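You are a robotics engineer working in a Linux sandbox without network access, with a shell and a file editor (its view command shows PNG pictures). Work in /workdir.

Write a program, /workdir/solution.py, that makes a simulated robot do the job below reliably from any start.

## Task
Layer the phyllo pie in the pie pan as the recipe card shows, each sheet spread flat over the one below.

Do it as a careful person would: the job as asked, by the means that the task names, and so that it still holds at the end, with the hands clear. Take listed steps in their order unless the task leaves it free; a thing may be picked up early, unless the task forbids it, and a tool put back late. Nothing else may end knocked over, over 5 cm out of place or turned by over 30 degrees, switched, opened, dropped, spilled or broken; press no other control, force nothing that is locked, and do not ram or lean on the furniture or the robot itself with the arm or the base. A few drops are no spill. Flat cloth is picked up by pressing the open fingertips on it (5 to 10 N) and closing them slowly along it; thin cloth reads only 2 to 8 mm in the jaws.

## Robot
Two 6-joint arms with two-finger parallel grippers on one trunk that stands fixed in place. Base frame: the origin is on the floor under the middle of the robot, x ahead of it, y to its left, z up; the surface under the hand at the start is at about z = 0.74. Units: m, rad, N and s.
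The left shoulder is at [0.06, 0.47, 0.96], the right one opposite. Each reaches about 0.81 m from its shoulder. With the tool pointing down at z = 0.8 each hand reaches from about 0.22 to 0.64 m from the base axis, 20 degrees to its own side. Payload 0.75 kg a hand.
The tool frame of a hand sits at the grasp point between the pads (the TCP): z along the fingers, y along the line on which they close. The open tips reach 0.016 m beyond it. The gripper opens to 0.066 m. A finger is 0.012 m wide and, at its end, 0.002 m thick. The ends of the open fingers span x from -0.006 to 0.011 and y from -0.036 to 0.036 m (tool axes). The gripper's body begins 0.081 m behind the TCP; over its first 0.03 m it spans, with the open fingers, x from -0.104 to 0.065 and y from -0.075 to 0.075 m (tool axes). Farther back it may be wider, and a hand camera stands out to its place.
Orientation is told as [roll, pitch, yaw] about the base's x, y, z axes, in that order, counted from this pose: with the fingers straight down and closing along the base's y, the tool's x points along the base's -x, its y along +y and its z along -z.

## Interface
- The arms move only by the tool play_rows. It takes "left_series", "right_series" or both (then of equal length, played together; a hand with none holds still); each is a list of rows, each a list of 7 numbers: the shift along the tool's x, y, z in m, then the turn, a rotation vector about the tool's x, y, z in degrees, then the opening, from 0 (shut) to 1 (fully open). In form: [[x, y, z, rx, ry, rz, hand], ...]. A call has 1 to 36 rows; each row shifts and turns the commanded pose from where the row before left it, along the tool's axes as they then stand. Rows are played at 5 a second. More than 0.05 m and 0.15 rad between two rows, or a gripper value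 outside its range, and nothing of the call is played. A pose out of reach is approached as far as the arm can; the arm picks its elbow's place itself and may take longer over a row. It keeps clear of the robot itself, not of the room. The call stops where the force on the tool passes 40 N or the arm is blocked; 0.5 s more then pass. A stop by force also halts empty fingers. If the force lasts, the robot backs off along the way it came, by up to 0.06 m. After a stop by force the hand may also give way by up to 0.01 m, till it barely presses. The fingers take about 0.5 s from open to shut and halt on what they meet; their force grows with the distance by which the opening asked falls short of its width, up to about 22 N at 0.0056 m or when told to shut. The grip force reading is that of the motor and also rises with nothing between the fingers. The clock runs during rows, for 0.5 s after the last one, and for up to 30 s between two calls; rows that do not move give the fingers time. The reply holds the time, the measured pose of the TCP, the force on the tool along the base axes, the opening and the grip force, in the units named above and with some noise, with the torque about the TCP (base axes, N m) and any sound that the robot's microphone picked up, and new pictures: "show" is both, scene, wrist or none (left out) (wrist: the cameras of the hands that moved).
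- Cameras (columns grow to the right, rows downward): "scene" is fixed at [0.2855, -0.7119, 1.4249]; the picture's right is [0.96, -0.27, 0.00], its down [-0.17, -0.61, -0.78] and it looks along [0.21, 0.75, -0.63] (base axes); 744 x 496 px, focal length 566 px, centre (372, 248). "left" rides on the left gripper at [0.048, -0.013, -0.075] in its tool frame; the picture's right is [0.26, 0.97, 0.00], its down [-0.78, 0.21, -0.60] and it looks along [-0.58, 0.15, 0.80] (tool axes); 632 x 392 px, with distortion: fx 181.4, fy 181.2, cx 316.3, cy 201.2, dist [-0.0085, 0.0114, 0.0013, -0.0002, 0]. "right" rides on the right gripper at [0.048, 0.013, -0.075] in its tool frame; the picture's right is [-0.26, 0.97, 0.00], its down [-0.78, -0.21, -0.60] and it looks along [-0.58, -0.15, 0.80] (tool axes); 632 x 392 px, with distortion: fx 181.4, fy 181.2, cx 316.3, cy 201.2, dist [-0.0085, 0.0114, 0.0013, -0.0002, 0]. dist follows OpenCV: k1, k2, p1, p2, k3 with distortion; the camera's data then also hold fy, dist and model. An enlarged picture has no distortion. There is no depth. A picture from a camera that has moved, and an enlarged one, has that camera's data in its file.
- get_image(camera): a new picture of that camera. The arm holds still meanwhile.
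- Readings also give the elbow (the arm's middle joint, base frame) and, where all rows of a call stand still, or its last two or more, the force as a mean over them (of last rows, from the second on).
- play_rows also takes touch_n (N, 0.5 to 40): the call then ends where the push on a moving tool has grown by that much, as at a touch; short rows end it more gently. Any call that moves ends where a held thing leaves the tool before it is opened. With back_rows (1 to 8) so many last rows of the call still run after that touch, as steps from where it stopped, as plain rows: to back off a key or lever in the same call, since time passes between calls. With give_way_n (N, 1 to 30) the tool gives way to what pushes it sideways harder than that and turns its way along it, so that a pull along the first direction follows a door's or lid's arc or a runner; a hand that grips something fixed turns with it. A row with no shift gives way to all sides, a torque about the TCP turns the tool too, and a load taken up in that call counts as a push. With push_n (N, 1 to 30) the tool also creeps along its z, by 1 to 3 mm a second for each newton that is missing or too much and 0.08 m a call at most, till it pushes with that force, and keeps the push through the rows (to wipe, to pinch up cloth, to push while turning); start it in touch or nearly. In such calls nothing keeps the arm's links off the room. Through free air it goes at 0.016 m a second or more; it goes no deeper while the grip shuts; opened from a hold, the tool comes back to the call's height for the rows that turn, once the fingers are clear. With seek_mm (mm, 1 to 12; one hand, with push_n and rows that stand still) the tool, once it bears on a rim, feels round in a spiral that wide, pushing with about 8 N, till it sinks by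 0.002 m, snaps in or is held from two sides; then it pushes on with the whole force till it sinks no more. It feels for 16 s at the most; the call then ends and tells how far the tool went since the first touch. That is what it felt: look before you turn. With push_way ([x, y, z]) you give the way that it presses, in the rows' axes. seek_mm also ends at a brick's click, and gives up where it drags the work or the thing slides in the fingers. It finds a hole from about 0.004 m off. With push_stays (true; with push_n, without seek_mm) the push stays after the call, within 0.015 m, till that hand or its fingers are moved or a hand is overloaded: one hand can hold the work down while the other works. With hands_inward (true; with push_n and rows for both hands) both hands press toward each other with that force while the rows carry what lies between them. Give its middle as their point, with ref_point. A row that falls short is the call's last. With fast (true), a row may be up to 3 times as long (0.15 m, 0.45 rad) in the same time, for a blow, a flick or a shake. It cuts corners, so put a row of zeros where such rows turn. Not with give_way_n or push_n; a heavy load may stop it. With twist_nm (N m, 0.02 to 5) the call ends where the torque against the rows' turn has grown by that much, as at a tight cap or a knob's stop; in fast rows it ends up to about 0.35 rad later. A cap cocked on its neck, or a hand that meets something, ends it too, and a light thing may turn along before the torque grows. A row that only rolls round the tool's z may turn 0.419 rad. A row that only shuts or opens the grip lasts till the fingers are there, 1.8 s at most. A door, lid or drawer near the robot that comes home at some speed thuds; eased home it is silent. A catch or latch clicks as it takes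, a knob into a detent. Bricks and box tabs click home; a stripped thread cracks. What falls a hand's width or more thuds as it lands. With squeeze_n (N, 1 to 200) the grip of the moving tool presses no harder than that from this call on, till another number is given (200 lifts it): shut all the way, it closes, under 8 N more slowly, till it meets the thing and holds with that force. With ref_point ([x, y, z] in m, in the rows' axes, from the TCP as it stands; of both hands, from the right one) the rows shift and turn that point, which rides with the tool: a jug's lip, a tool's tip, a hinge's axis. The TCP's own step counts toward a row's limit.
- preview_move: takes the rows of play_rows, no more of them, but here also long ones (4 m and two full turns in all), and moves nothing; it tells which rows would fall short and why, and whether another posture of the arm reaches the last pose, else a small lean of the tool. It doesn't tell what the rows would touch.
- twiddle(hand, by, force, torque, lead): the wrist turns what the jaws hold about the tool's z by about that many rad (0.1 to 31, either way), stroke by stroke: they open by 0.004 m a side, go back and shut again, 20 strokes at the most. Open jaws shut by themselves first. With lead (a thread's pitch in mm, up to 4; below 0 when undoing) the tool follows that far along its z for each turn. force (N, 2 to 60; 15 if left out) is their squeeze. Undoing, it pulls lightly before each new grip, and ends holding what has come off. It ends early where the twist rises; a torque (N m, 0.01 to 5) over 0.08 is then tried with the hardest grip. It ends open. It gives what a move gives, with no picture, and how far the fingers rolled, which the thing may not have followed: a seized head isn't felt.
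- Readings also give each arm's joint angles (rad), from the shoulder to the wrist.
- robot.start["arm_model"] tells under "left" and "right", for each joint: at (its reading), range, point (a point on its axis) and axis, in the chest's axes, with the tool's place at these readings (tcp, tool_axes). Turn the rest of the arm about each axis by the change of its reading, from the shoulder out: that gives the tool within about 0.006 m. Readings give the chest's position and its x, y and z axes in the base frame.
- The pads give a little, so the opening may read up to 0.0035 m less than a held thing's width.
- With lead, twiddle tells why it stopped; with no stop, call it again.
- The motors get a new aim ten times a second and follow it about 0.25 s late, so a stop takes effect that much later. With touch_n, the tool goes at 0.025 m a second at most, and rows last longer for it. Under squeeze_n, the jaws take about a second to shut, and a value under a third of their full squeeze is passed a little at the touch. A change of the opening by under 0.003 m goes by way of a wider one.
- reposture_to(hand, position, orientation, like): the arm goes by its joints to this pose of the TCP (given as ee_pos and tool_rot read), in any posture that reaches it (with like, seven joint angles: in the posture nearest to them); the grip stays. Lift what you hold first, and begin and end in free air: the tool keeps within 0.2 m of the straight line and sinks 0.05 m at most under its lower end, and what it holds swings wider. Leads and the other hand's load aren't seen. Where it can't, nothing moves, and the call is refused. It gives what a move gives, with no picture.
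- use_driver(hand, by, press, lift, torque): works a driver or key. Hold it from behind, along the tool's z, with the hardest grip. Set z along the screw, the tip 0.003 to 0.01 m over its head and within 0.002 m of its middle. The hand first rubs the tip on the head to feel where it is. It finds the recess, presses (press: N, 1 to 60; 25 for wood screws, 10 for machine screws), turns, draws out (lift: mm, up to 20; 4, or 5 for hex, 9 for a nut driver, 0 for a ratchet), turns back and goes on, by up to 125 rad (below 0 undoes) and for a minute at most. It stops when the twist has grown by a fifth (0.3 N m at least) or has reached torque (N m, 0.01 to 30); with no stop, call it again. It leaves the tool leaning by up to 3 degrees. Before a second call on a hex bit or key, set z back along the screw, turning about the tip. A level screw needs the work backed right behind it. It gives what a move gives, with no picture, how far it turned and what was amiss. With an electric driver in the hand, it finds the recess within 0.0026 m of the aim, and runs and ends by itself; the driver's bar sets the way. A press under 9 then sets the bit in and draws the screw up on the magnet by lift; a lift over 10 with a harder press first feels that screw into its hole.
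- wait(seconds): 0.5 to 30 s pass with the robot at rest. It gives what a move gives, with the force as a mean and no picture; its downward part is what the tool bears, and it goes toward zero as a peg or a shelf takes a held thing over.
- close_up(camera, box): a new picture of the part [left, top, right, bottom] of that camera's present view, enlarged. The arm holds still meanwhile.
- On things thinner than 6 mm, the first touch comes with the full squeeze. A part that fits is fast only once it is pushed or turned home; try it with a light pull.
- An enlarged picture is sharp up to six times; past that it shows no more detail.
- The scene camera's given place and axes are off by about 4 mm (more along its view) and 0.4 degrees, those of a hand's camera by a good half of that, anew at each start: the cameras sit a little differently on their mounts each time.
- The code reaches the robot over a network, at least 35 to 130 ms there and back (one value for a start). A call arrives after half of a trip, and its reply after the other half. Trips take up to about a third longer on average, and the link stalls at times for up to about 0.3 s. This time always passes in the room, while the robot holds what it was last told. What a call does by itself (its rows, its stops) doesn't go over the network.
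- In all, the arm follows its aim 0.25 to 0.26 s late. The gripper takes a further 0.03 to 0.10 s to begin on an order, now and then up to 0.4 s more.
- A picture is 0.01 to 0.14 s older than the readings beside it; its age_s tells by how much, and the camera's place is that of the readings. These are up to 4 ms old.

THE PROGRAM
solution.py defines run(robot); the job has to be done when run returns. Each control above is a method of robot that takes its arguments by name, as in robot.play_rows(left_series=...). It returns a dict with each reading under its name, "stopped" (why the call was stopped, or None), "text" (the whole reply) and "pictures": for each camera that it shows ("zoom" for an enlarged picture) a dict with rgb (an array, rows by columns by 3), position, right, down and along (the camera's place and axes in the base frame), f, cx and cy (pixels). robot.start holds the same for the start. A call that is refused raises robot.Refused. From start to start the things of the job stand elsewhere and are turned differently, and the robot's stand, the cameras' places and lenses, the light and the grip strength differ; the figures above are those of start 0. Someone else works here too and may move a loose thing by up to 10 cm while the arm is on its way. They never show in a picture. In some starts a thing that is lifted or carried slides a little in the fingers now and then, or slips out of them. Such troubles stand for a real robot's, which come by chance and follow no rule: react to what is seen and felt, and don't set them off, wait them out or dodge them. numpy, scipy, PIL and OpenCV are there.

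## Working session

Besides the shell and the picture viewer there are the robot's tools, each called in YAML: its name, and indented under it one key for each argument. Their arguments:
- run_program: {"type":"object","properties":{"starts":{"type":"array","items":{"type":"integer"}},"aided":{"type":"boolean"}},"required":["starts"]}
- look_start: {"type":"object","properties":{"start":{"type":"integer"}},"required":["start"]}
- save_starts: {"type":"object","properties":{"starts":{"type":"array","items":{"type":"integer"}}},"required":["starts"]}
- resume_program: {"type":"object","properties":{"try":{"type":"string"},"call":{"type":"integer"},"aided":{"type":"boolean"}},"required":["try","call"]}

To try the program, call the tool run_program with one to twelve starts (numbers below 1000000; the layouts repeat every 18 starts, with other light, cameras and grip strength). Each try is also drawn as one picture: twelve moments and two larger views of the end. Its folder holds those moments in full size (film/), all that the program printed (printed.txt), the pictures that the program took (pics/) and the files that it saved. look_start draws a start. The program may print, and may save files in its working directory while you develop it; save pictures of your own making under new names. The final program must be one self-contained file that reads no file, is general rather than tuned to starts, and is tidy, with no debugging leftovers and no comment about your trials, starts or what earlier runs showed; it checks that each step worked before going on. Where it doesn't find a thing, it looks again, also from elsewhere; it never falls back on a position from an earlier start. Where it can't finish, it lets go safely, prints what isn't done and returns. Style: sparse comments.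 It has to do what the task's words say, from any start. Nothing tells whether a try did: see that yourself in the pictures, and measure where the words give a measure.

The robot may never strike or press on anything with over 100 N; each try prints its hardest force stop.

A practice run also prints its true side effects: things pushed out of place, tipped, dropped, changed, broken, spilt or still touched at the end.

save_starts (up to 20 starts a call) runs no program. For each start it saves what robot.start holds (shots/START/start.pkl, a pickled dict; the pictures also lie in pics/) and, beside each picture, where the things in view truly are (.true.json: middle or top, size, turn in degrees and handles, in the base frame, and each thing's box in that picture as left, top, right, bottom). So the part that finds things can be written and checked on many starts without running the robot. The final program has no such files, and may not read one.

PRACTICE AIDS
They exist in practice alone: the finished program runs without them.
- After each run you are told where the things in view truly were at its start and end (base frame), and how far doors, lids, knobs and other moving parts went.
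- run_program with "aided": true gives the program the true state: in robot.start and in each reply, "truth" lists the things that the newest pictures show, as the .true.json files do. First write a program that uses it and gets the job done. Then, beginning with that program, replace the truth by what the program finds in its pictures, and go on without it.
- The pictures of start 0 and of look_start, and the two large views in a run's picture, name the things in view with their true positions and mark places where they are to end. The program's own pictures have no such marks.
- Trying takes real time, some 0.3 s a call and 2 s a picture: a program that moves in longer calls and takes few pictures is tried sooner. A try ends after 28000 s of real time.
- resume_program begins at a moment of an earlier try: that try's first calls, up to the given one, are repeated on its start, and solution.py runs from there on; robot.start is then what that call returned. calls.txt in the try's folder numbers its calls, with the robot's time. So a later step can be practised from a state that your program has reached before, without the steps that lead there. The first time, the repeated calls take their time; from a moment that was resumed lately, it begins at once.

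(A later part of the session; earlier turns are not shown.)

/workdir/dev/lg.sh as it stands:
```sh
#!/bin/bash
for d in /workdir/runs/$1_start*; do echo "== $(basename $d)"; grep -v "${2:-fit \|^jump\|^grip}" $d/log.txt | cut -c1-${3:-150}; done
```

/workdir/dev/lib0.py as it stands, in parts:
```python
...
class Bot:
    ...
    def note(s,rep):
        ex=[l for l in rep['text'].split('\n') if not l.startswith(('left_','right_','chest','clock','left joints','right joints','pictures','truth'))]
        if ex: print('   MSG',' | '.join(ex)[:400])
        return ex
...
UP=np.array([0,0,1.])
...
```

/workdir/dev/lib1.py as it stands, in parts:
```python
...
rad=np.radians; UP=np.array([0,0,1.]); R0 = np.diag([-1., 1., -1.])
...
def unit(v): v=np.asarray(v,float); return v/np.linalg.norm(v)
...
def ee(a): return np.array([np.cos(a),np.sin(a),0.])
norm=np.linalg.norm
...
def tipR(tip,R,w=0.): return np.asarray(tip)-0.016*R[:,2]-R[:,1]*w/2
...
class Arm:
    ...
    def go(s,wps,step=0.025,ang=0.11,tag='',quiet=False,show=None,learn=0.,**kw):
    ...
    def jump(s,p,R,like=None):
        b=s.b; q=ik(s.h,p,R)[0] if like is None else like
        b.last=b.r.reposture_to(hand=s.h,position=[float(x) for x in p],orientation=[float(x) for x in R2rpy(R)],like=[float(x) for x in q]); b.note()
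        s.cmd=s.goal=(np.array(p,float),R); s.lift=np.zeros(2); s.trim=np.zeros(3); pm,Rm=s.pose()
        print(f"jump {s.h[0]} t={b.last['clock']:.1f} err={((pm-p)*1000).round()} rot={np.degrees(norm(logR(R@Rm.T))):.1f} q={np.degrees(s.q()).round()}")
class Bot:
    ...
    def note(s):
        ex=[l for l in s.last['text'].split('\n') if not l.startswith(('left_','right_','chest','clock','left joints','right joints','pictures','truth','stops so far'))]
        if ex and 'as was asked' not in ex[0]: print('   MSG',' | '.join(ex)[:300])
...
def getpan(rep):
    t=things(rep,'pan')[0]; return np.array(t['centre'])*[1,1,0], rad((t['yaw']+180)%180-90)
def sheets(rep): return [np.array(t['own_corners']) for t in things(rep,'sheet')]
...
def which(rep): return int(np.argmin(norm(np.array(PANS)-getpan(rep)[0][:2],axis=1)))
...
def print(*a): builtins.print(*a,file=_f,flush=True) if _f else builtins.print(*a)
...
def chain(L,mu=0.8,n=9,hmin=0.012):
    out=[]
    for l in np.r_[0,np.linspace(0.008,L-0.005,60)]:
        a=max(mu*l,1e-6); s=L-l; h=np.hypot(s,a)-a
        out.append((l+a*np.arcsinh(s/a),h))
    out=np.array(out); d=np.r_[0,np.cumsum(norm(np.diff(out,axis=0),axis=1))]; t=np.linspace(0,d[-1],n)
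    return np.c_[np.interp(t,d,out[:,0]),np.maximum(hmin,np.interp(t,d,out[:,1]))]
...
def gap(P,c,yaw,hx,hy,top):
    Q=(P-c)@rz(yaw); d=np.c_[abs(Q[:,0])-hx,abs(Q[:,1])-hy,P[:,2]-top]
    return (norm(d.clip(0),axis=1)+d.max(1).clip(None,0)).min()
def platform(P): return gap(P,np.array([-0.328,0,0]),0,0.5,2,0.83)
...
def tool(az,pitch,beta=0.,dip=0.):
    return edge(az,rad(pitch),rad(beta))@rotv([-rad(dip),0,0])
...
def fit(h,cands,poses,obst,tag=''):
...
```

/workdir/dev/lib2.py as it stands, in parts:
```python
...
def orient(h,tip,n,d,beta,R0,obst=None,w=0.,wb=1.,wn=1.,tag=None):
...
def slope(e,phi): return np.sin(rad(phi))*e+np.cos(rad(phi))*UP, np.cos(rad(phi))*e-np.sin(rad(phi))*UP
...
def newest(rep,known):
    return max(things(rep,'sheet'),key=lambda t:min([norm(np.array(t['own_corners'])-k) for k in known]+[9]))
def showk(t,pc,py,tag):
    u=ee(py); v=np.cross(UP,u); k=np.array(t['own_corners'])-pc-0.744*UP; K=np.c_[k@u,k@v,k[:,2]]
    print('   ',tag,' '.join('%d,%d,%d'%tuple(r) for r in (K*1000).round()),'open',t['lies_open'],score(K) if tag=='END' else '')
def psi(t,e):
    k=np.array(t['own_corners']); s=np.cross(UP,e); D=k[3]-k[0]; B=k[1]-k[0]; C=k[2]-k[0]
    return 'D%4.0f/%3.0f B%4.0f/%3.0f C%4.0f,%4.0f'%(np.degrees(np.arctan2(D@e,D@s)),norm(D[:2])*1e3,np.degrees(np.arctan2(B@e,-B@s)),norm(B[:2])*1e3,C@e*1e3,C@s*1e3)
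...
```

```bash
cd /workdir; dev/lg.sh 017 "fit \|^jump\|^grip\|   up l\|fill"
```

```text
== 017_start0
  up   D  10/113 B  76/ 80 C -39, -35
    ori hang n off 3 beta 43 pitch 47 viol 0.0
  hang D  16/141 B  58/ 91 C -24,   5
    j3 38,-21,213 81,-93,76 22,-98,0 107,39,0 open 0.32 
    END -104,88,39 9,1,2 103,-108,7 113,69,0 open 0.79 short [-30, -1, -20, -98, -13, -175] mid [30. 12.] yaw -22
  up   D   5/116 B  93/ 31 C -31, -37
  hang D  13/137 B  93/ 42 C -19,  -6
    j3 37,-20,211 47,-54,54 5,-107,5 129,16,8 open 0.29 
    END -106,87,39 -143,-3,22 93,-48,0 90,65,104 open 0.64 short [-80, -24, -35, 0, -57, -44] mid [-16.  26.] yaw -9
    END -103,153,30 -142,-9,20 76,-59,0 122,108,21 open 0.95 short [-12, -3, -12, -17, -21, -11] mid [-12.  48.] yaw -12
   placed [-3. -6.  2.] 0
   placed [ 1. -5.  2.] 0
  up   D  55/243 B  34/177 C 301,  -9
  hang D  75/243 B  15/177 C 280,-110
    j3 -105,-175,28 -168,-341,25 60,-427,26 122,-260,26 open 1.0 
    END -105,-175,28 -168,-341,25 60,-427,26 122,-260,26 open 1.0 short [-1, 0, 1, 1, 1, 2] mid [ -23. -301.] yaw -21
  up   D  75/243 B  15/177 C 280,-110
  hang D  75/243 B  15/177 C 280,-110
    j3 -105,-175,28 -168,-341,25 60,-427,26 122,-260,26 open 1.0 
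    END -105,-175,28 -168,-341,25 60,-427,26 122,-260,26 open 1.0 short [-1, 0, 1, 1, 1, 2] mid [ -23. -301.] yaw -21
    END -105,-175,28 -168,-341,25 60,-427,26 122,-260,26 open 1.0 short [-1, 0, 1, 1, 1, 2] mid [ -23. -301.] yaw -21
   placed [-1.  0.  2.] 1
   placed [-1.  4.  2.] 0
  up   D  32/ 82 B  35/103 C -62, -58
  hang D  78/ 77 B  28/ 95 C -62,  -1
    j3 68,-9,220 77,-86,111 94,-113,25 173,27,30 open 0.4 
    END -102,85,44 -145,-85,30 94,-128,25 124,38,0 open 1.0 short [-2, -8, -8, 0, -11, -3] mid [ -7. -23.] yaw -11
  up   D -23/117 B -14/152 C -13, -36
  hang D -18/136 B -14/142 C  -8,  -8
    j3 68,-5,220 -45,-109,140 139,-159,3 158,7,2 open 0.57 
    END -102,85,43 -160,-68,37 58,-154,9 115,9,0 open 1.0 short [-14, -5, -8, -6, -11, -12] mid [-22. -32.] yaw -20
    END -101,93,10 -156,-70,33 62,-149,4 119,12,0 open 1.0 short [-4, -7, -7, -8, -8, -11] mid [-19. -29.] yaw -20
== 017_start2
  up   D  24/123 B  55/111 C -36, -16
    ori hang n off 0 beta 34 pitch 56 viol 0.0
  hang D  19/127 B  56/113 C -26, -17
    j3 20,-30,214 -64,-153,117 73,-169,-4 151,-17,19 open 0.5 
    END -113,76,44 -148,-97,24 92,-114,31 114,45,3 open 0.99 short [0, -15, -9, -1, -20, -1] mid [-14. -22.] yaw -6
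  up   D  18/126 B  56/113 C -27, -18
  hang D  20/125 B  61/112 C -21, -21
    j3 19,-29,216 98,-48,83 -85,39,9 91,39,0 open 0.34 
    END -108,74,47 -8,45,51 -124,123,50 -10,75,33 open 0.27 short [-74, -53, -143, -102, -248, -265] mid [-63.  79.] yaw 103
    END -117,-6,90 -13,36,52 -122,104,62 -11,59,36 open 0.32 short [-60, -55, -106, -113, -186, -272] mid [-66.  48.] yaw 91
   MSG stops so far: 1, the hardest at 47 N | stopped in row 2 (left hand): the force on the tool passed its limit at 47 N (the readings are from afte
   resync stopped in row 2 (left hand): the force on the tool passed i
   MSG stops so far: 1, the hardest at 47 N
   MSG stops so far: 1, the hardest at 47 N
   MSG stops so far: 1, the hardest at 47 N
   MSG stops so far: 1, the hardest at 47 N
   placed [ 51. 169.   6.] 0
   MSG stops so far: 1, the hardest at 47 N
   MSG stops so far: 1, the hardest at 47 N
   MSG stops so far: 1, the hardest at 47 N
   MSG stops so far: 1, the hardest at 47 N
   MSG stops so far: 1, the hardest at 47 N
   MSG stops so far: 1, the hardest at 47 N
   MSG stops so far: 1, the hardest at 47 N
   MSG stops so far: 1, the hardest at 47 N
   placed [1. 0. 2.] 1
   MSG stops so far: 1, the hardest at 47 N
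   MSG stops so far: 1, the hardest at 47 N
   MSG stops so far: 1, the hardest at 47 N
   MSG stops so far: 1, the hardest at 47 N
   MSG stops so far: 1, the hardest at 47 N
   MSG stops so far: 1, the hardest at 47 N
  up   D  10/116 B  89/101 C -13, -37
   MSG stops so far: 1, the hardest at 47 N
  hang D   9/115 B  94/ 87 C -17, -38
   MSG stops so far: 1, the hardest at 47 N
    j3 21,-26,218 75,-102,86 107,-109,19 100,64,12 open 0.35 
   MSG stops so far: 1, the hardest at 47 N
    END -107,74,49 14,-17,3 120,-99,0 116,78,9 open 0.81 short [-20, -1, -15, -108, -10, -160] mid [36.  9.] yaw -13
   MSG stops so far: 1, the hardest at 47 N
  up   D   4/129 B  88/ 57 C  19, -23
   MSG stops so far: 1, the hardest at 47 N
  hang D  -9/125 B  93/ 57 C  17, -24
   MSG stops so far: 1, the hardest at 47 N
    j3 22,-25,218 70,-67,70 119,-104,15 91,69,13 open 0.36 
   MSG stops so far: 1, the hardest at 47 N
    END -108,76,47 0,-32,1 104,-112,24 122,54,0 open 0.82 short [-18, -9, -6, -109, -16, -151] mid [29. -3.] yaw -17
   MSG stops so far: 1, the hardest at 47 N
   MSG stops so far: 1, the hardest at 47 N
    END -116,75,35 0,-31,1 106,-111,23 122,56,0 open 0.84 short [-17, -9, -1, -107, -10, -150] mid [28. -3.] yaw -16
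   MSG stops so far: 1, the hardest at 47 N
   MSG stops so far: 1, the hardest at 47 N
   MSG stops so far: 1, the hardest at 47 N
   MSG stops so far: 1, the hardest at 47 N
   MSG stops so far: 1, the hardest at 47 N
   MSG stops so far: 1, the hardest at 47 N
   MSG stops so far: 1, the hardest at 47 N
   MSG stops so far: 1, the hardest at 47 N
   placed [ 0. 11. -8.] 0
   MSG stops so far: 1, the hardest at 47 N
   MSG stops so far: 1, the hardest at 47 N
   MSG stops so far: 1, the hardest at 47 N
   MSG stops so far: 1, the hardest at 47 N
   MSG stops so far: 1, the hardest at 47 N
   MSG stops so far: 1, the hardest at 47 N
   MSG stops so far: 1, the hardest at 47 N
   MSG stops so far: 1, the hardest at 47 N
   placed [2. 2. 2.] 10
   MSG stops so far: 1, the hardest at 47 N
   MSG stops so far: 1, the hardest at 47 N
   MSG stops so far: 1, the hardest at 47 N
   MSG stops so far: 1, the hardest at 47 N
   MSG stops so far: 1, the hardest at 47 N
   MSG stops so far: 1, the hardest at 47 N
  up   D   3/123 B  42/116 C  -7, -28
   MSG stops so far: 1, the hardest at 47 N
  hang D  -5/110 B  26/109 C  -4, -24
   MSG stops so far: 1, the hardest at 47 N
    j3 23,-26,223 -30,-173,138 121,-154,-4 146,12,19 open 0.54 
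   MSG stops so far: 1, the hardest at 47 N
    END -111,75,52 -121,-102,47 112,-114,21 119,62,0 open 0.98 short [-1, -1, -6, -7, -6, -6] mid [ -0. -20.] yaw -3
   MSG stops so far: 1, the hardest at 47 N
  up   D -29/116 B  65/111 C   2, -20
   MSG stops so far: 1, the hardest at 47 N
  hang D  -9/117 B  77/ 94 C  11, -30
   MSG stops so far: 1, the hardest at 47 N
    j3 24,-26,226 1,-179,140 143,-132,32 101,22,4 open 0.4 
   MSG stops so far: 1, the hardest at 47 N
    END -110,74,53 -121,-101,34 116,-103,2 118,71,0 open 0.97 short [-2, -4, -8, -3, -8, -4] mid [  1. -15.] yaw -1
   MSG stops so far: 1, the hardest at 47 N
   MSG stops so far: 1, the hardest at 47 N
    END -105,73,54 -117,-103,32 122,-101,0 122,73,0 open 0.99 short [0, -4, -9, -1, -9, -1] mid [  5. -14.] yaw 0
== 017_start8
  up   D -12/150 B  -9/141 C -16,   8
    ori hang n off 3 beta 42 pitch 48 viol 0.0
  hang D  48/117 B -27/132 C -24,  38
    j3 17,-19,211 -89,-114,104 96,-104,0 128,67,17 open 0.4 
    END -107,75,39 -125,-100,21 114,-106,1 118,72,0 open 1.0 short [0, 0, -14, -3, -12, -2] mid [  0. -15.] yaw -1
  up   D  29/114 B  -1/132 C -19,  23
  hang D  33/117 B  -3/125 C -21,  38
    j3 17,-17,212 -57,-135,101 119,-72,0 108,100,23 open 0.39 
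    END -108,76,39 -126,-99,20 113,-106,0 118,72,0 open 1.0 short [0, 0, -13, -3, -11, -2] mid [ -1. -14.] yaw -1
    END -121,77,18 -130,-100,1 113,-106,0 118,72,0 open 1.0 short [-1, 0, -3, 0, -3, 1] mid [ -5. -14.] yaw -1
   placed [ 9. -0.  2.] 0
   placed [-3. 12.  2.] 0
  up   D -11/136 B -15/146 C   0, -11
  hang D -36/132 B -19/130 C  24,  28
    j3 18,-17,216 -41,-147,110 159,-134,-4 133,39,19 open 0.59 
    END -108,76,43 -137,-93,1 102,-121,24 121,53,0 open 1.0 short [-1, -2, -8, 0, -12, -3] mid [ -5. -21.] yaw -6
  up   D -22/131 B  -8/130 C  55,  22
  hang D -22/142 B -10/125 C  50,  35
    j3 18,-15,218 -25,-148,110 176,-100,31 101,44,6 open 0.54 
    END -108,75,42 -126,-96,2 98,-79,26 120,69,0 open 0.98 short [-1, -26, -11, -16, -43, -4] mid [-4. -8.] yaw 1
    END -117,78,20 -125,-98,2 97,-78,26 120,68,0 open 1.0 short [-1, -28, -4, -18, -36, -4] mid [-6. -7.] yaw 1
   placed [ 2. -4.  2.] 0
   placed [-0.  5.  2.] 0
  up   D  28/143 B  36/ 93 C -17,  10
  hang D  64/127 B  23/ 94 C -27,  69
    j3 24,-18,236 17,-161,139 138,-26,0 159,-36,55 open 0.33 
    END -115,83,59 -124,-81,1 111,-80,2 9,-89,9 open 0.65 short [-3, -76, -24, -7, -16, -166] mid [-30. -42.] yaw -25
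  up   D  90/ 68 B  30/ 89 C -25,  52
  hang D  91/ 64 B  16/ 94 C -13,  67
    j3 24,-17,238 27,-155,137 132,-8,0 123,-56,26 open 0.31 
    END -115,83,59 -118,-81,1 114,-70,0 17,-85,9 open 0.64 short [-4, -80, -22, -10, -19, -164] mid [-26. -38.] yaw -23
    END -117,86,42 -116,-85,1 114,-75,0 8,-80,11 open 0.71 short [-2, -71, -32, -12, -15, -176] mid [-28. -38.] yaw -24
== 017_start9
  up   D  39/ 96 B  23/137 C -57, -24
    ori hang n off 7 beta 55 pitch 36 viol 0.0
  hang D  94/ 85 B  -1/102 C -44,  77
    j3 47,-32,228 36,-116,95 -133,25,0 26,-35,0 open 0.33 
    END -93,71,57 -144,71,39 -176,138,59 -172,210,68 open 0.3 short [-124, -105, -81, -165, -193, -155] mid [-146.  122.] yaw 118
  up   D  50/ 51 B-100/ 66 C -61,  31
  hang D  58/ 59 B-113/ 67 C -52,  43
    j3 43,-23,230 -18,-2,134 -22,15,20 72,11,1 open 0.18 
    END -92,63,58 -150,29,42 -79,-18,25 -28,93,42 open 0.37 short [-109, -55, -170, -156, -212, -163] mid [-87.  42.] yaw -7
    END -73,92,16 -139,16,42 -68,-25,28 -17,91,20 open 0.41 short [-75, -51, -186, -159, -182, -156] mid [-74.  44.] yaw -18
   placed [1. 0. 2.] 0
   placed [-5. -0.  2.] 0
  up   D  20/101 B  21/140 C -51, -24
  hang D  82/ 85 B   5/105 C -35,  78
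    j3 40,-18,235 -10,-155,137 61,-100,0 127,58,24 open 0.31 
    END -111,78,44 -104,-85,65 127,-85,8 121,86,0 open 0.95 short [-13, -7, -7, -5, -10, -11] mid [ 8. -2.] yaw 1
  up   D  21/142 B  22/106 C -34,  29
  hang D  13/147 B  16/ 92 C -24,  43
    j3 40,-19,237 -50,-141,146 70,-154,-4 109,1,14 open 0.41 
    END -101,77,54 -12,-20,7 99,-122,22 126,52,0 open 0.84 short [-39, -1, -8, -90, -17, -144] mid [28. -3.] yaw -21
    END -107,92,29 -10,-15,27 100,-119,22 129,55,0 open 0.88 short [-34, -1, -1, -90, -4, -142] mid [28.  3.] yaw -22
   placed [-3. -3.  1.] 2
   placed [91. -1.  1.] 2
  up   D  13/116 B  39/ 90 C -36, -29
  hang D  77/101 B  18/ 94 C -30,  73
    j3 42,-20,239 17,-149,130 107,-98,2 121,74,36 open 0.39 
    END -110,74,43 -108,-55,110 104,-102,9 100,75,0 open 0.82 short [-33, -1, -28, -2, -21, -31] mid [-3. -2.] yaw -6
  up   D  17/159 B  21/111 C -19,  42
  hang D  16/151 B  25/ 82 C -47,  74
    j3 41,-19,240 68,-109,114 87,-92,1 84,62,25 open 0.32 
    END -109,76,40 -93,-32,124 101,-68,2 67,103,0 open 0.69 short [-40, -4, -60, -11, -43, -57] mid [-8. 20.] yaw -1
    END -132,74,47 -116,-100,61 110,-70,5 77,96,0 open 0.92 short [-2, -9, -27, -8, -16, -19] mid [-15.   0.] yaw 7
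```

```bash
cd /workdir; python - <<'EOF'
s=open('dev/lib1.py').read()
s=s.replace("'left joints','right joints','pictures','truth'))]","'left joints','right joints','pictures','truth','stops so far'))]")
open('dev/lib1.py','w').write(s)
EOF
cat > dev/e15.py <<'EOF'
MODES={0:('hang',68,0.6),9:('hang',60,0.8),2:('drag',0.12,0.03),8:('drag',0.17,0.02)}
def run(robot):
    b=Bot(robot); A=b.R; B=b.L; n=which(robot.start); pc,py=getpan(robot.start); pu=ee(py); pv=np.cross(UP,pu)
    mode,p1,p2=MODES[n]
    b.L.jump(pc+0.29*pv-0.0*pu+1.0*UP,tool(rad(-85),40)); b.last={**b.last,**robot.get_image(camera='scene')}
    K0=sorted(sheets(robot.start),key=lambda k:-k[0][1])
    room=lambda P:min(platform(P)-0.016,gap(P,pc,py,0.145,0.1125,0.764)-0.005,P[:,2].min()-0.743)
    room2=lambda P:min(platform(P)-0.018,(P[:,2]+0.02*(np.maximum(abs((P-pc)@pu)-0.125,abs((P-pc)@pv)-0.095)<0)).min()-0.768)
    for i in range(3):
        k=min(sheets(b.last),key=lambda k:norm(k[0]-K0[i][0])); d=k[3]-k[0]; y=np.arctan2(d[1],d[0]); K=k[0]*[1,1,0]; u=ee(y); v=np.cross(UP,u); W=0.066
        known=[s for s in sheets(b.last) if norm(s-k)>1e-6]
        def tell(tag): showk(newest(b.last,known),pc,py,tag)
        def P(a,c,z,R,w=W): return tipR(K+a*u+c*v+z*UP,R,w)
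        R1=fit('right',[(abs(p-45)+0.4*abs(al+15),tool(y+rad(al),p),(al,p)) for al in (0,-15,-30,-45,-60) for p in (45,50,55,60,65)],lambda R:[(P(-0.012,-0.011,0.752,R),W),(P(0.012,-0.012,0.752,R),W)],room,'scoop')
        ga,gc=0.022,-0.019; off=np.arctan2(-0.089-gc,0.121-ga); e0=ee(y+off); L=np.hypot(0.242-ga,(-0.178-gc)); T=K+ga*u+gc*v
        e=ee(py+off); end=pc+(ga-0.121)*pu+(gc+0.089)*pv; far=end+L*e; z0=0.744
        beta=50 if n==9 else 40
        R3=orient('right',T+0.783*UP,*slope(e0,35),beta,tool(y+rad(15),45),lambda P:min(room(P),gap(P,K+0.14*u-0.124*v,y,0.115,0.135,0.772)),w=0.04,tag='grip' if i==0 else None)
        A.jump(P(-0.015,-0.011,0.86,R1),R1)
        A.go([(P(-0.012,-0.011,0.78,R1),R1,1),(P(-0.012,-0.011,0.752,R1),R1)],step=0.02,learn=0.7,quiet=True)
        A.go([(P(0.014,-0.012,0.752,R1),R1),(P(0.019,-0.013,0.778,R1),R1),(P(ga,gc,0.781,R3,0.04),R3,0.6),(P(ga,gc,0.785,R3,0),R3,0,4),(None,None,0,2)],step=0.008,tag='grip')
        R=R3; ph=p1 if mode=='hang' else 65
        tilt=lambda X:ph-(ph-35)*np.clip((X/L-0.4)/0.6,0,1)**1.5
        def follow(pts,R,obst=None):
            ws=[]
            for tip,ed,phi in pts:
                R=orient('right',tip,*slope(ed,phi),beta,R,obst); ws.append((tipR(tip,R),R))
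            A.go(ws,step=0.012,ang=0.06,quiet=True); return R
        if mode=='hang':
            pts=[(T+(L-X)*e0+(0.772+h)*UP,e0,tilt(X)) for X,h in chain(L,p2,8,0.03)[::-1][1:]]; pts[-1]=(pts[-1][0]-0.04*e0+0.015*UP,e0,ph)
            R=follow(pts,R); print('  up  ',psi(newest(b.last,known),e0))
            R=follow([(far+(0.744+L+0.035)*UP,e,ph)],R); print('  hang',psi(newest(b.last,known),e))
            pts=[(far-X*e+(z0+h)*UP,e,tilt(X)) for X,h in chain(L,p2,9,0.028)]
            R=follow(pts[:4],R); tell('j3'); R=follow(pts[4:],R,room2)
        else:
            C=chain(L,0.45,40,0.028); j=np.argmin(abs(C[:,1]-p1)); X,h=C[j]; l=L-np.sqrt(h*h+2*0.45*0.1*h); ell=X-0.67*l+p2
            P0=T+(L-X+ell)*e0; P1=far-X*e+ell*e; m=0.6*norm(P1-P0); t=np.linspace(0,1,17)[:,None]
            pos=(2*t**3-3*t*t+1)*P0+(t**3-2*t*t+t)*m*-e0+(3*t*t-2*t**3)*P1+(t**3-t*t)*m*-e
            vel=(6*t*t-6*t)*P0+(3*t*t-4*t+1)*m*-e0+(6*t-6*t*t)*P1+(3*t*t-2*t)*m*-e; vel/=norm(vel,axis=1)[:,None]
            pts=[(T+(L-x)*e0+(0.772+g)*UP,e0,tilt(x)) for x,g in C[j:][::-4][1:]]
            path=[(p+ell*w+(0.772-0.028*min(1,max(0,(s-0.3)/0.5))+h)*UP,-w,tilt(X)) for p,w,s in zip(pos,vel,t[:,0])]
            R=follow(pts+path[:9],R); tell('mid'); b.last={**b.last,**robot.get_image(camera='scene')}
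            R=follow(path[9:],R); tell('in'); b.last={**b.last,**robot.get_image(camera='left')}
            pts=[(far-x*e+(z0+g)*UP,e,tilt(x)) for x,g in C[j:][::-4][::-1]]; R=follow(pts,R,room2)
        tip=pts[-1][0]; z=A.goal[1][:,2]; zz=unit(z*[1,1,0])
        A.go([(tipR(tip,R,0.02),R,0.3,3),(tipR(tip-0.035*zz+0.005*UP,R,0.02),R),(tipR(tip-0.045*zz+0.12*UP,R,0.02),R)],step=0.012,quiet=True)
        b.last={**b.last,**robot.get_image(camera='left')}; tell('END')
EOF
cat dev/lib1.py dev/lib2.py dev/e15.py > solution.py; grep -h "up l\|fill" runs/017_start{0,8,9}/log.txt | cut -c1-140
```

```text
  fill butter pat tilt 25 25 az -49 -59
   up l t=70.1 p=[0.548 0.221 0.865] err=[ 3. -2.  0.] rot=0.2 F=[1.1, 0.0, -3.4] w=0.0314 q=[ 17.  40. -36.]
  fill butter pat tilt 5 5 az -25 -89
   up l t=86.5 p=[0.592 0.321 0.862] err=[ 2. -1. -1.] rot=0.2 F=[2.0, -0.7, -2.6] w=0.0328 q=[  1.  70. -10.]
  fill feta slice tilt 15 25 az -44 -59
   up l t=164.1 p=[0.332 0.19  0.857] err=[ 2. -2. -1.] rot=0.4 F=[-0.3, -0.4, -3.8] w=0.0335 q=[-1. 35.  2.]
  fill feta slice tilt 5 5 az 41 -89
   up l t=182.8 p=[0.308 0.291 0.858] err=[ 2. -1. -0.] rot=0.2 F=[-0.2, 0.5, -3.7] w=0.034 q=[-7. 48. 85.]
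  fill butter pat tilt 15 45 az -44 -47
   up l t=72.1 p=[0.356 0.193 0.861] err=[ 0. -0. -3.] rot=0.2 F=[-0.2, 0.0, -3.3] w=0.0322 q=[ 1. 36. -2.]
  fill butter pat tilt 20 20 az -3 -62
   up l t=93.0 p=[0.4   0.128 0.864] err=[-0. -4. -1.] rot=0.4 F=[1.0, -0.3, -3.2] w=0.0314 q=[-21.  46.  61.]
  fill feta slice tilt 15 45 az -9 -47
   up l t=171.1 p=[0.405 0.352 0.864] err=[ 5. -2. -0.] rot=0.1 F=[0.9, -0.4, -4.2] w=0.0343 q=[-5. 35. 16.]
  fill feta slice tilt 20 20 az -38 -62
   up l t=189.9 p=[0.524 0.31  0.865] err=[ 2. -0.  0.] rot=0.2 F=[-0.6, 0.1, -4.6] w=0.0349 q=[ 11.  40. -30.]
  fill butter pat tilt 20 20 az -57 -59
   up l t=72.8 p=[0.421 0.291 0.863] err=[ 2.  0. -2.] rot=0.2 F=[0.1, 0.0, -3.9] w=0.0314 q=[ 21.  36. -52.]
  fill butter pat tilt 0 0 az 41 -89
   up l t=92.4 p=[0.344 0.454 0.864] err=[ 3. -0.  1.] rot=0.4 F=[1.9, -0.3, -3.1] w=0.0324 q=[-0. 49. 44.]
  fill feta slice tilt 20 20 az -78 -59
   up l t=174.1 p=[0.565 0.41  0.862] err=[ 5.  1. -2.] rot=0.2 F=[2.1, 0.8, -3.9] w=0.0351 q=[ 22.  63. -89.]
  fill feta slice tilt 0 0 az -92 -89
   up l t=196.6 p=[0.545 0.288 0.864] err=[ 4. -2. -2.] rot=0.3 F=[2.6, -1.3, -2.8] w=0.0001 q=[ -0.  72. -72.]
```

run_program:
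  starts: [0,9,2,8]
  aided: true

```text
start 0: the program ran to its end; ended at 106 s after 29 calls; force stops 0; side effects: none; picture: runs/018_start0/film.png
truly, at the start (base frame, m): half phyllo sheet middle [0.427, -0.329, 0.77], its own corners [[0.341, -0.206, 0.763], [0.284, -0.375, 0.763], [0.513, -0.452, 0.77], [0.57, -0.283, 0.77]], 100% lying open; half phyllo sheet middle [0.438, -0.296, 0.77], its own corners [[0.352, -0.173, 0.762], [0.295, -0.342, 0.763], [0.524, -0.419, 0.771], [0.581, -0.25, 0.77]], 100% lying open; half phyllo sheet middle [0.449, -0.263, 0.77], its own corners [[0.363, -0.14, 0.762], [0.306, -0.309, 0.764], [0.536, -0.386, 0.771], [0.592, -0.217, 0.77]], 100% lying open; butter pat middle [0.549, 0.219, 0.753], turned -139.0 degrees; butter pat middle [0.591, 0.322, 0.749], turned 65.0 degrees; feta slice middle [0.332, 0.189, 0.745], turned 46.0 degrees; feta slice middle [0.307, 0.293, 0.745], turned -49.0 degrees; pie pan middle [0.462, -0.002, 0.752], turned -89.0 degrees; filling board middle [0.48, 0.271, 0.744], turned -65.0 degrees; dough board middle [0.457, -0.302, 0.755], turned -109.0 degrees
truly, at the end (base frame, m): half phyllo sheet middle [0.457, 0.01, 0.75], its own corners [[0.335, 0.088, 0.776], [0.343, -0.087, 0.758], [0.585, -0.07, 0.744], [0.571, 0.107, 0.749]], 100% lying open; half phyllo sheet middle [0.452, 0.014, 0.748], its own corners [[0.329, 0.097, 0.747], [0.333, -0.076, 0.761], [0.575, -0.071, 0.744], [0.569, 0.107, 0.746]], 100% lying open; half phyllo sheet middle [0.413, -0.007, 0.748], its own corners [[0.295, 0.085, 0.77], [0.464, 0.063, 0.744], [0.487, -0.123, 0.781], [0.511, 0.037, 0.744]], 65% lying open; butter pat middle [0.549, 0.219, 0.753], turned -139.0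 degrees; butter pat middle [0.591, 0.322, 0.749], turned 65.0 degrees; feta slice middle [0.332, 0.189, 0.745], turned 46.0 degrees; feta slice middle [0.307, 0.293, 0.745], turned -49.0 degrees; pie pan middle [0.462, -0.002, 0.752], turned -89.0 degrees; filling board middle [0.48, 0.271, 0.744], turned -65.0 degrees; dough board middle [0.457, -0.302, 0.755], turned -109.0 degrees; sesame tin middle [0.845, 0.39, 0.804], turned -80.0 degrees

start 9: the program ran to its end; ended at 108 s after 29 calls; force stops 0; side effects: none; picture: runs/018_start9/film.png
truly, at the start (base frame, m): half phyllo sheet middle [0.419, -0.274, 0.77], its own corners [[0.321, -0.162, 0.763], [0.283, -0.336, 0.763], [0.519, -0.387, 0.77], [0.557, -0.213, 0.77]], 100% lying open; half phyllo sheet middle [0.427, -0.24, 0.77], its own corners [[0.328, -0.128, 0.762], [0.29, -0.302, 0.763], [0.527, -0.353, 0.771], [0.564, -0.179, 0.77]], 100% lying open; half phyllo sheet middle [0.434, -0.206, 0.77], its own corners [[0.336, -0.094, 0.762], [0.298, -0.267, 0.764], [0.534, -0.319, 0.771], [0.572, -0.145, 0.77]], 100% lying open; butter pat middle [0.422, 0.287, 0.753], turned 123.0 degrees; butter pat middle [0.341, 0.454, 0.749], turned 131.0 degrees; feta slice middle [0.561, 0.405, 0.75], turned 12.0 degrees; feta slice middle [0.541, 0.29, 0.753], turned 178.0 degrees; pie pan middle [0.492, 0.047, 0.752], turned -89.0 degrees; filling board middle [0.45, 0.359, 0.744], turned -75.0 degrees; dough board middle [0.446, -0.244, 0.755], turned -102.0 degrees
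truly, at the end (base frame, m): half phyllo sheet middle [0.474, 0.038, 0.756], its own corners [[0.364, 0.116, 0.769], [0.355, -0.024, 0.744], [0.585, -0.059, 0.754], [0.536, 0.067, 0.749]], 89% lying open; half phyllo sheet middle [0.471, 0.068, 0.754], its own corners [[0.361, 0.154, 0.791], [0.375, 0.029, 0.757], [0.581, -0.032, 0.744], [0.597, 0.142, 0.761]], 94% lying open; half phyllo sheet middle [0.488, 0.074, 0.749], its own corners [[0.355, 0.125, 0.744], [0.392, -0.033, 0.761], [0.627, 0.025, 0.746], [0.592, 0.124, 0.744]], 87% lying open; butter pat middle [0.422, 0.287, 0.753], turned 123.0 degrees; butter pat middle [0.341, 0.454, 0.749], turned 131.0 degrees; feta slice middle [0.561, 0.405, 0.75], turned 12.0 degrees; feta slice middle [0.541, 0.29, 0.753], turned 178.0 degrees; pie pan middle [0.492, 0.047, 0.752], turned -89.0 degrees; filling board middle [0.45, 0.359, 0.744], turned -75.0 degrees; dough board middle [0.446, -0.244, 0.755], turned -102.0 degrees; recipe card middle [0.759, -0.056, 0.873], turned -90.0 degrees

start 2: the program ran to its end; ended at 95 s after 35 calls; force stops 0; side effects: none; picture: runs/018_start2/film.png
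truly, at the start (base frame, m): half phyllo sheet middle [0.453, -0.386, 0.77], its own corners [[0.371, -0.26, 0.763], [0.309, -0.427, 0.763], [0.535, -0.512, 0.77], [0.598, -0.345, 0.77]], 100% lying open; half phyllo sheet middle [0.465, -0.353, 0.77], its own corners [[0.384, -0.228, 0.762], [0.321, -0.394, 0.763], [0.548, -0.479, 0.771], [0.61, -0.312, 0.77]], 100% lying open; half phyllo sheet middle [0.477, -0.32, 0.77], its own corners [[0.396, -0.195, 0.762], [0.333, -0.361, 0.764], [0.56, -0.446, 0.771], [0.622, -0.28, 0.77]], 100% lying open; butter pat middle [0.304, 0.285, 0.745], turned 121.0 degrees; butter pat middle [0.556, 0.135, 0.753], turned 13.0 degrees; feta slice middle [0.357, 0.146, 0.751], turned -82.0 degrees; feta slice middle [0.428, 0.342, 0.75], turned -125.0 degrees; pie pan middle [0.455, -0.034, 0.752], turned -90.0 degrees; filling board middle [0.489, 0.208, 0.744], turned -97.0 degrees; dough board middle [0.484, -0.36, 0.755], turned -111.0 degrees
truly, at the end (base frame, m): half phyllo sheet middle [0.45, -0.039, 0.745], its own corners [[0.329, 0.05, 0.748], [0.329, -0.127, 0.745], [0.572, -0.128, 0.744], [0.572, 0.05, 0.745]], 100% lying open; half phyllo sheet middle [0.445, -0.039, 0.745], its own corners [[0.326, 0.052, 0.746], [0.322, -0.126, 0.745], [0.565, -0.13, 0.744], [0.568, 0.048, 0.745]], 100% lying open; half phyllo sheet middle [0.441, -0.041, 0.744], its own corners [[0.325, 0.054, 0.744], [0.316, -0.124, 0.746], [0.558, -0.136, 0.744], [0.567, 0.042, 0.744]], 100% lying open; butter pat middle [0.304, 0.285, 0.745], turned 121.0 degrees; butter pat middle [0.556, 0.135, 0.753], turned 13.0 degrees; feta slice middle [0.357, 0.146, 0.751], turned -82.0 degrees; feta slice middle [0.428, 0.342, 0.75], turned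 -125.0 degrees; pie pan middle [0.455, -0.034, 0.752], turned -90.0 degrees; filling board middle [0.489, 0.208, 0.744], turned -97.0 degrees; sesame tin middle [0.845, 0.34, 0.804], turned -80.0 degrees; olive oil bottle middle [0.835, 0.45, 0.885], turned -77.0 degrees; dough board middle [0.484, -0.36, 0.755], turned -111.0 degrees

start 8: the program ran to its end; ended at 103 s after 36 calls; force stops 0; side effects: none; picture: runs/018_start8/film.png
truly, at the start (base frame, m): half phyllo sheet middle [0.522, -0.358, 0.77], its own corners [[0.407, -0.262, 0.763], [0.397, -0.44, 0.763], [0.639, -0.454, 0.77], [0.649, -0.276, 0.77]], 100% lying open; half phyllo sheet middle [0.524, -0.323, 0.77], its own corners [[0.41, -0.228, 0.762], [0.399, -0.405, 0.763], [0.641, -0.419, 0.771], [0.651, -0.241, 0.77]], 100% lying open; half phyllo sheet middle [0.526, -0.288, 0.77], its own corners [[0.411, -0.193, 0.762], [0.401, -0.37, 0.764], [0.643, -0.384, 0.771], [0.653, -0.206, 0.77]], 100% lying open; butter pat middle [0.358, 0.191, 0.75], turned -44.0 degrees; butter pat middle [0.405, 0.131, 0.753], turned -3.0 degrees; feta slice middle [0.404, 0.354, 0.75], turned 81.0 degrees; feta slice middle [0.526, 0.308, 0.753], turned -128.0 degrees; pie pan middle [0.506, -0.039, 0.752], turned -92.0 degrees; dough board middle [0.544, -0.324, 0.755], turned -93.0 degrees; filling board middle [0.469, 0.234, 0.744], turned -81.0 degrees
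truly, at the end (base frame, m): half phyllo sheet middle [0.504, -0.026, 0.746], its own corners [[0.38, 0.057, 0.756], [0.387, -0.12, 0.745], [0.63, -0.109, 0.744], [0.621, 0.065, 0.758]], 100% lying open; half phyllo sheet middle [0.493, -0.027, 0.745], its own corners [[0.372, 0.062, 0.753], [0.371, -0.115, 0.745], [0.614, -0.117, 0.745], [0.615, 0.061, 0.748]], 100% lying open; half phyllo sheet middle [0.5, -0.033, 0.744], its own corners [[0.375, 0.05, 0.749], [0.383, -0.128, 0.744], [0.626, -0.116, 0.744], [0.616, 0.062, 0.748]], 100% lying open; butter pat middle [0.358, 0.191, 0.75], turned -44.0 degrees; butter pat middle [0.405, 0.131, 0.753], turned -3.0 degrees; feta slice middle [0.404, 0.354, 0.75], turned 81.0 degrees; feta slice middle [0.526, 0.308, 0.753], turned -128.0 degrees; pie pan middle [0.506, -0.039, 0.752], turned -92.0 degrees; filling board middle [0.469, 0.234, 0.744], turned -81.0 degrees; dough board middle [0.544, -0.324, 0.755], turned -93.0 degrees; recipe card middle [0.816, -0.031, 0.873], turned -90.0 degrees; sesame tin middle [0.895, 0.39, 0.804], turned -80.0 degrees
```

```bash
cd /workdir; dev/lg.sh 018
```

```text
== 018_start0
    ori grip n off 0 beta 40 pitch 26 viol 0.0
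  up   D -17/119 B -17/131 C  57, -12
  hang D -28/117 B -19/121 C  34, -22
    j3 1,-1,206 -37,-24,68 165,-129,-4 144,45,21 open 0.52 
    END -134,90,32 5,66,7 36,-151,19 91,13,0 open 0.63 short [-34, -4, -1, -23, -4, -199] mid [-0.  5.] yaw -49
  up   D -31/ 94 B  26/144 C  39, -13
  hang D -29/ 63 B  16/142 C  55, -12
    j3 3,0,209 -64,-82,85 153,-140,7 143,36,21 open 0.56 
    END -125,93,4 -119,-78,20 122,-74,1 115,103,0 open 1.0 short [-6, -1, -2, 0, -2, -3] mid [-2. 11.] yaw 2
  up   D  -5/134 B  13/140 C  24,  -8
  hang D  -4/135 B   9/138 C  26,  -6
    j3 10,-1,219 -68,-111,105 112,-75,1 104,99,20 open 0.43 
    END -125,92,32 -120,-83,14 121,-70,0 111,107,5 open 1.0 short [-2, 0, -4, 0, -3, 0] mid [-4. 12.] yaw 3
== 018_start2
    ori grip n off 0 beta 40 pitch 26 viol 0.0
    mid 113,-37,159 -24,-51,60 105,-222,36 236,-156,30 open 0.66 
    in -59,38,142 -104,-105,50 107,-90,11 112,87,0 open 0.71 
    END -127,89,2 -138,-88,0 105,-103,0 116,75,0 open 1.0 short [-1, 0, 1, 1, 1, 2] mid [-11.  -7.] yaw -3
    mid 116,-56,155 -18,-55,48 82,-260,30 230,-204,27 open 0.71 
    in -57,37,141 -113,-95,39 119,-96,0 122,82,0 open 0.75 
    END -126,86,3 -131,-92,1 112,-97,0 116,81,1 open 1.0 short [0, 0, 0, 1, 0, 2] mid [-7. -6.] yaw -1
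    mid 110,-74,159 -18,-73,43 71,-288,26 234,-226,36 open 0.76 
    in -57,35,141 -109,-95,38 122,-96,0 126,82,1 open 0.75 
    END -126,84,4 -126,-93,1 117,-94,0 117,84,1 open 1.0 short [-1, 0, 1, 1, 1, 1] mid [-5. -5.] yaw -0
== 018_start8
    ori grip n off 0 beta 40 pitch 26 viol 0.0
    mid 127,-57,212 6,-67,84 112,-220,27 262,-162,74 open 0.57 
    in -10,9,197 -88,-89,72 109,-81,0 100,95,9 open 0.52 
    END -130,84,3 -113,-94,0 129,-70,0 109,106,10 open 1.0 short [0, -1, -1, 1, 0, -1] mid [-1.  6.] yaw 6
    mid 130,-73,213 2,-81,93 122,-239,27 261,-192,69 open 0.52 
    in -12,12,200 -59,-128,99 127,-63,5 103,109,14 open 0.51 
    END -132,93,9 -126,-84,1 117,-75,0 109,103,4 open 1.0 short [0, 0, 0, 1, 1, 1] mid [-8.  9.] yaw 2
   MSG right hand out of reach, approached as far as the arm can: row 17 (row 17: the arm can't take that pose from this posture; short by 0.007 m and
   resync None
    mid -60,-185,183 -120,-280,47 105,-352,26 148,-184,57 open 0.75 
    in -14,8,199 -35,-133,92 160,-67,19 125,104,27 open 0.63 
    END -129,92,12 -116,-85,1 126,-66,0 111,108,14 open 1.0 short [-1, -3, -1, 1, 0, -1] mid [-2. 12.] yaw 4
== 018_start9
    ori grip n off 4 beta 48 pitch 26 viol 0.0
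  up   D -75/ 83 B -17/ 99 C  76,  20
  hang D -55/ 95 B -24/ 94 C  79,  21
    j3 8,-9,230 -46,-90,88 171,-99,-4 94,44,11 open 0.51 
    END -136,58,9 -96,-85,5 140,-22,4 103,76,0 open 0.86 short [-29, -73, -2, 1, -13, -44] mid [3. 7.] yaw 10
   MSG right hand out of reach, approached as far as the arm can: row 18 (row 18: the arm would meet the robot's body; short by 0.003 m and 0.0 rad)
  up   D  23/141 B   2/113 C   1,  -2
  hang D  19/140 B  -1/110 C   1,  -1
    j3 13,-8,229 -54,-102,99 97,-69,1 107,97,37 open 0.32 
    END -125,87,31 -105,-35,6 120,-74,0 112,101,20 open 0.93 short [-51, -2, -4, -14, -5, -44] mid [ 0. 20.] yaw -3
  up   D -45/ 97 B  -9/111 C  85,  21
  hang D -43/104 B -15/111 C  78,  23
    j3 6,-8,228 -35,-139,116 168,-105,-4 78,16,6 open 0.54 
    END -127,71,25 -138,-69,0 91,-108,10 44,19,5 open 0.89 short [-36, -43, -62, -9, -18, -97] mid [-32. -21.] yaw -13
```

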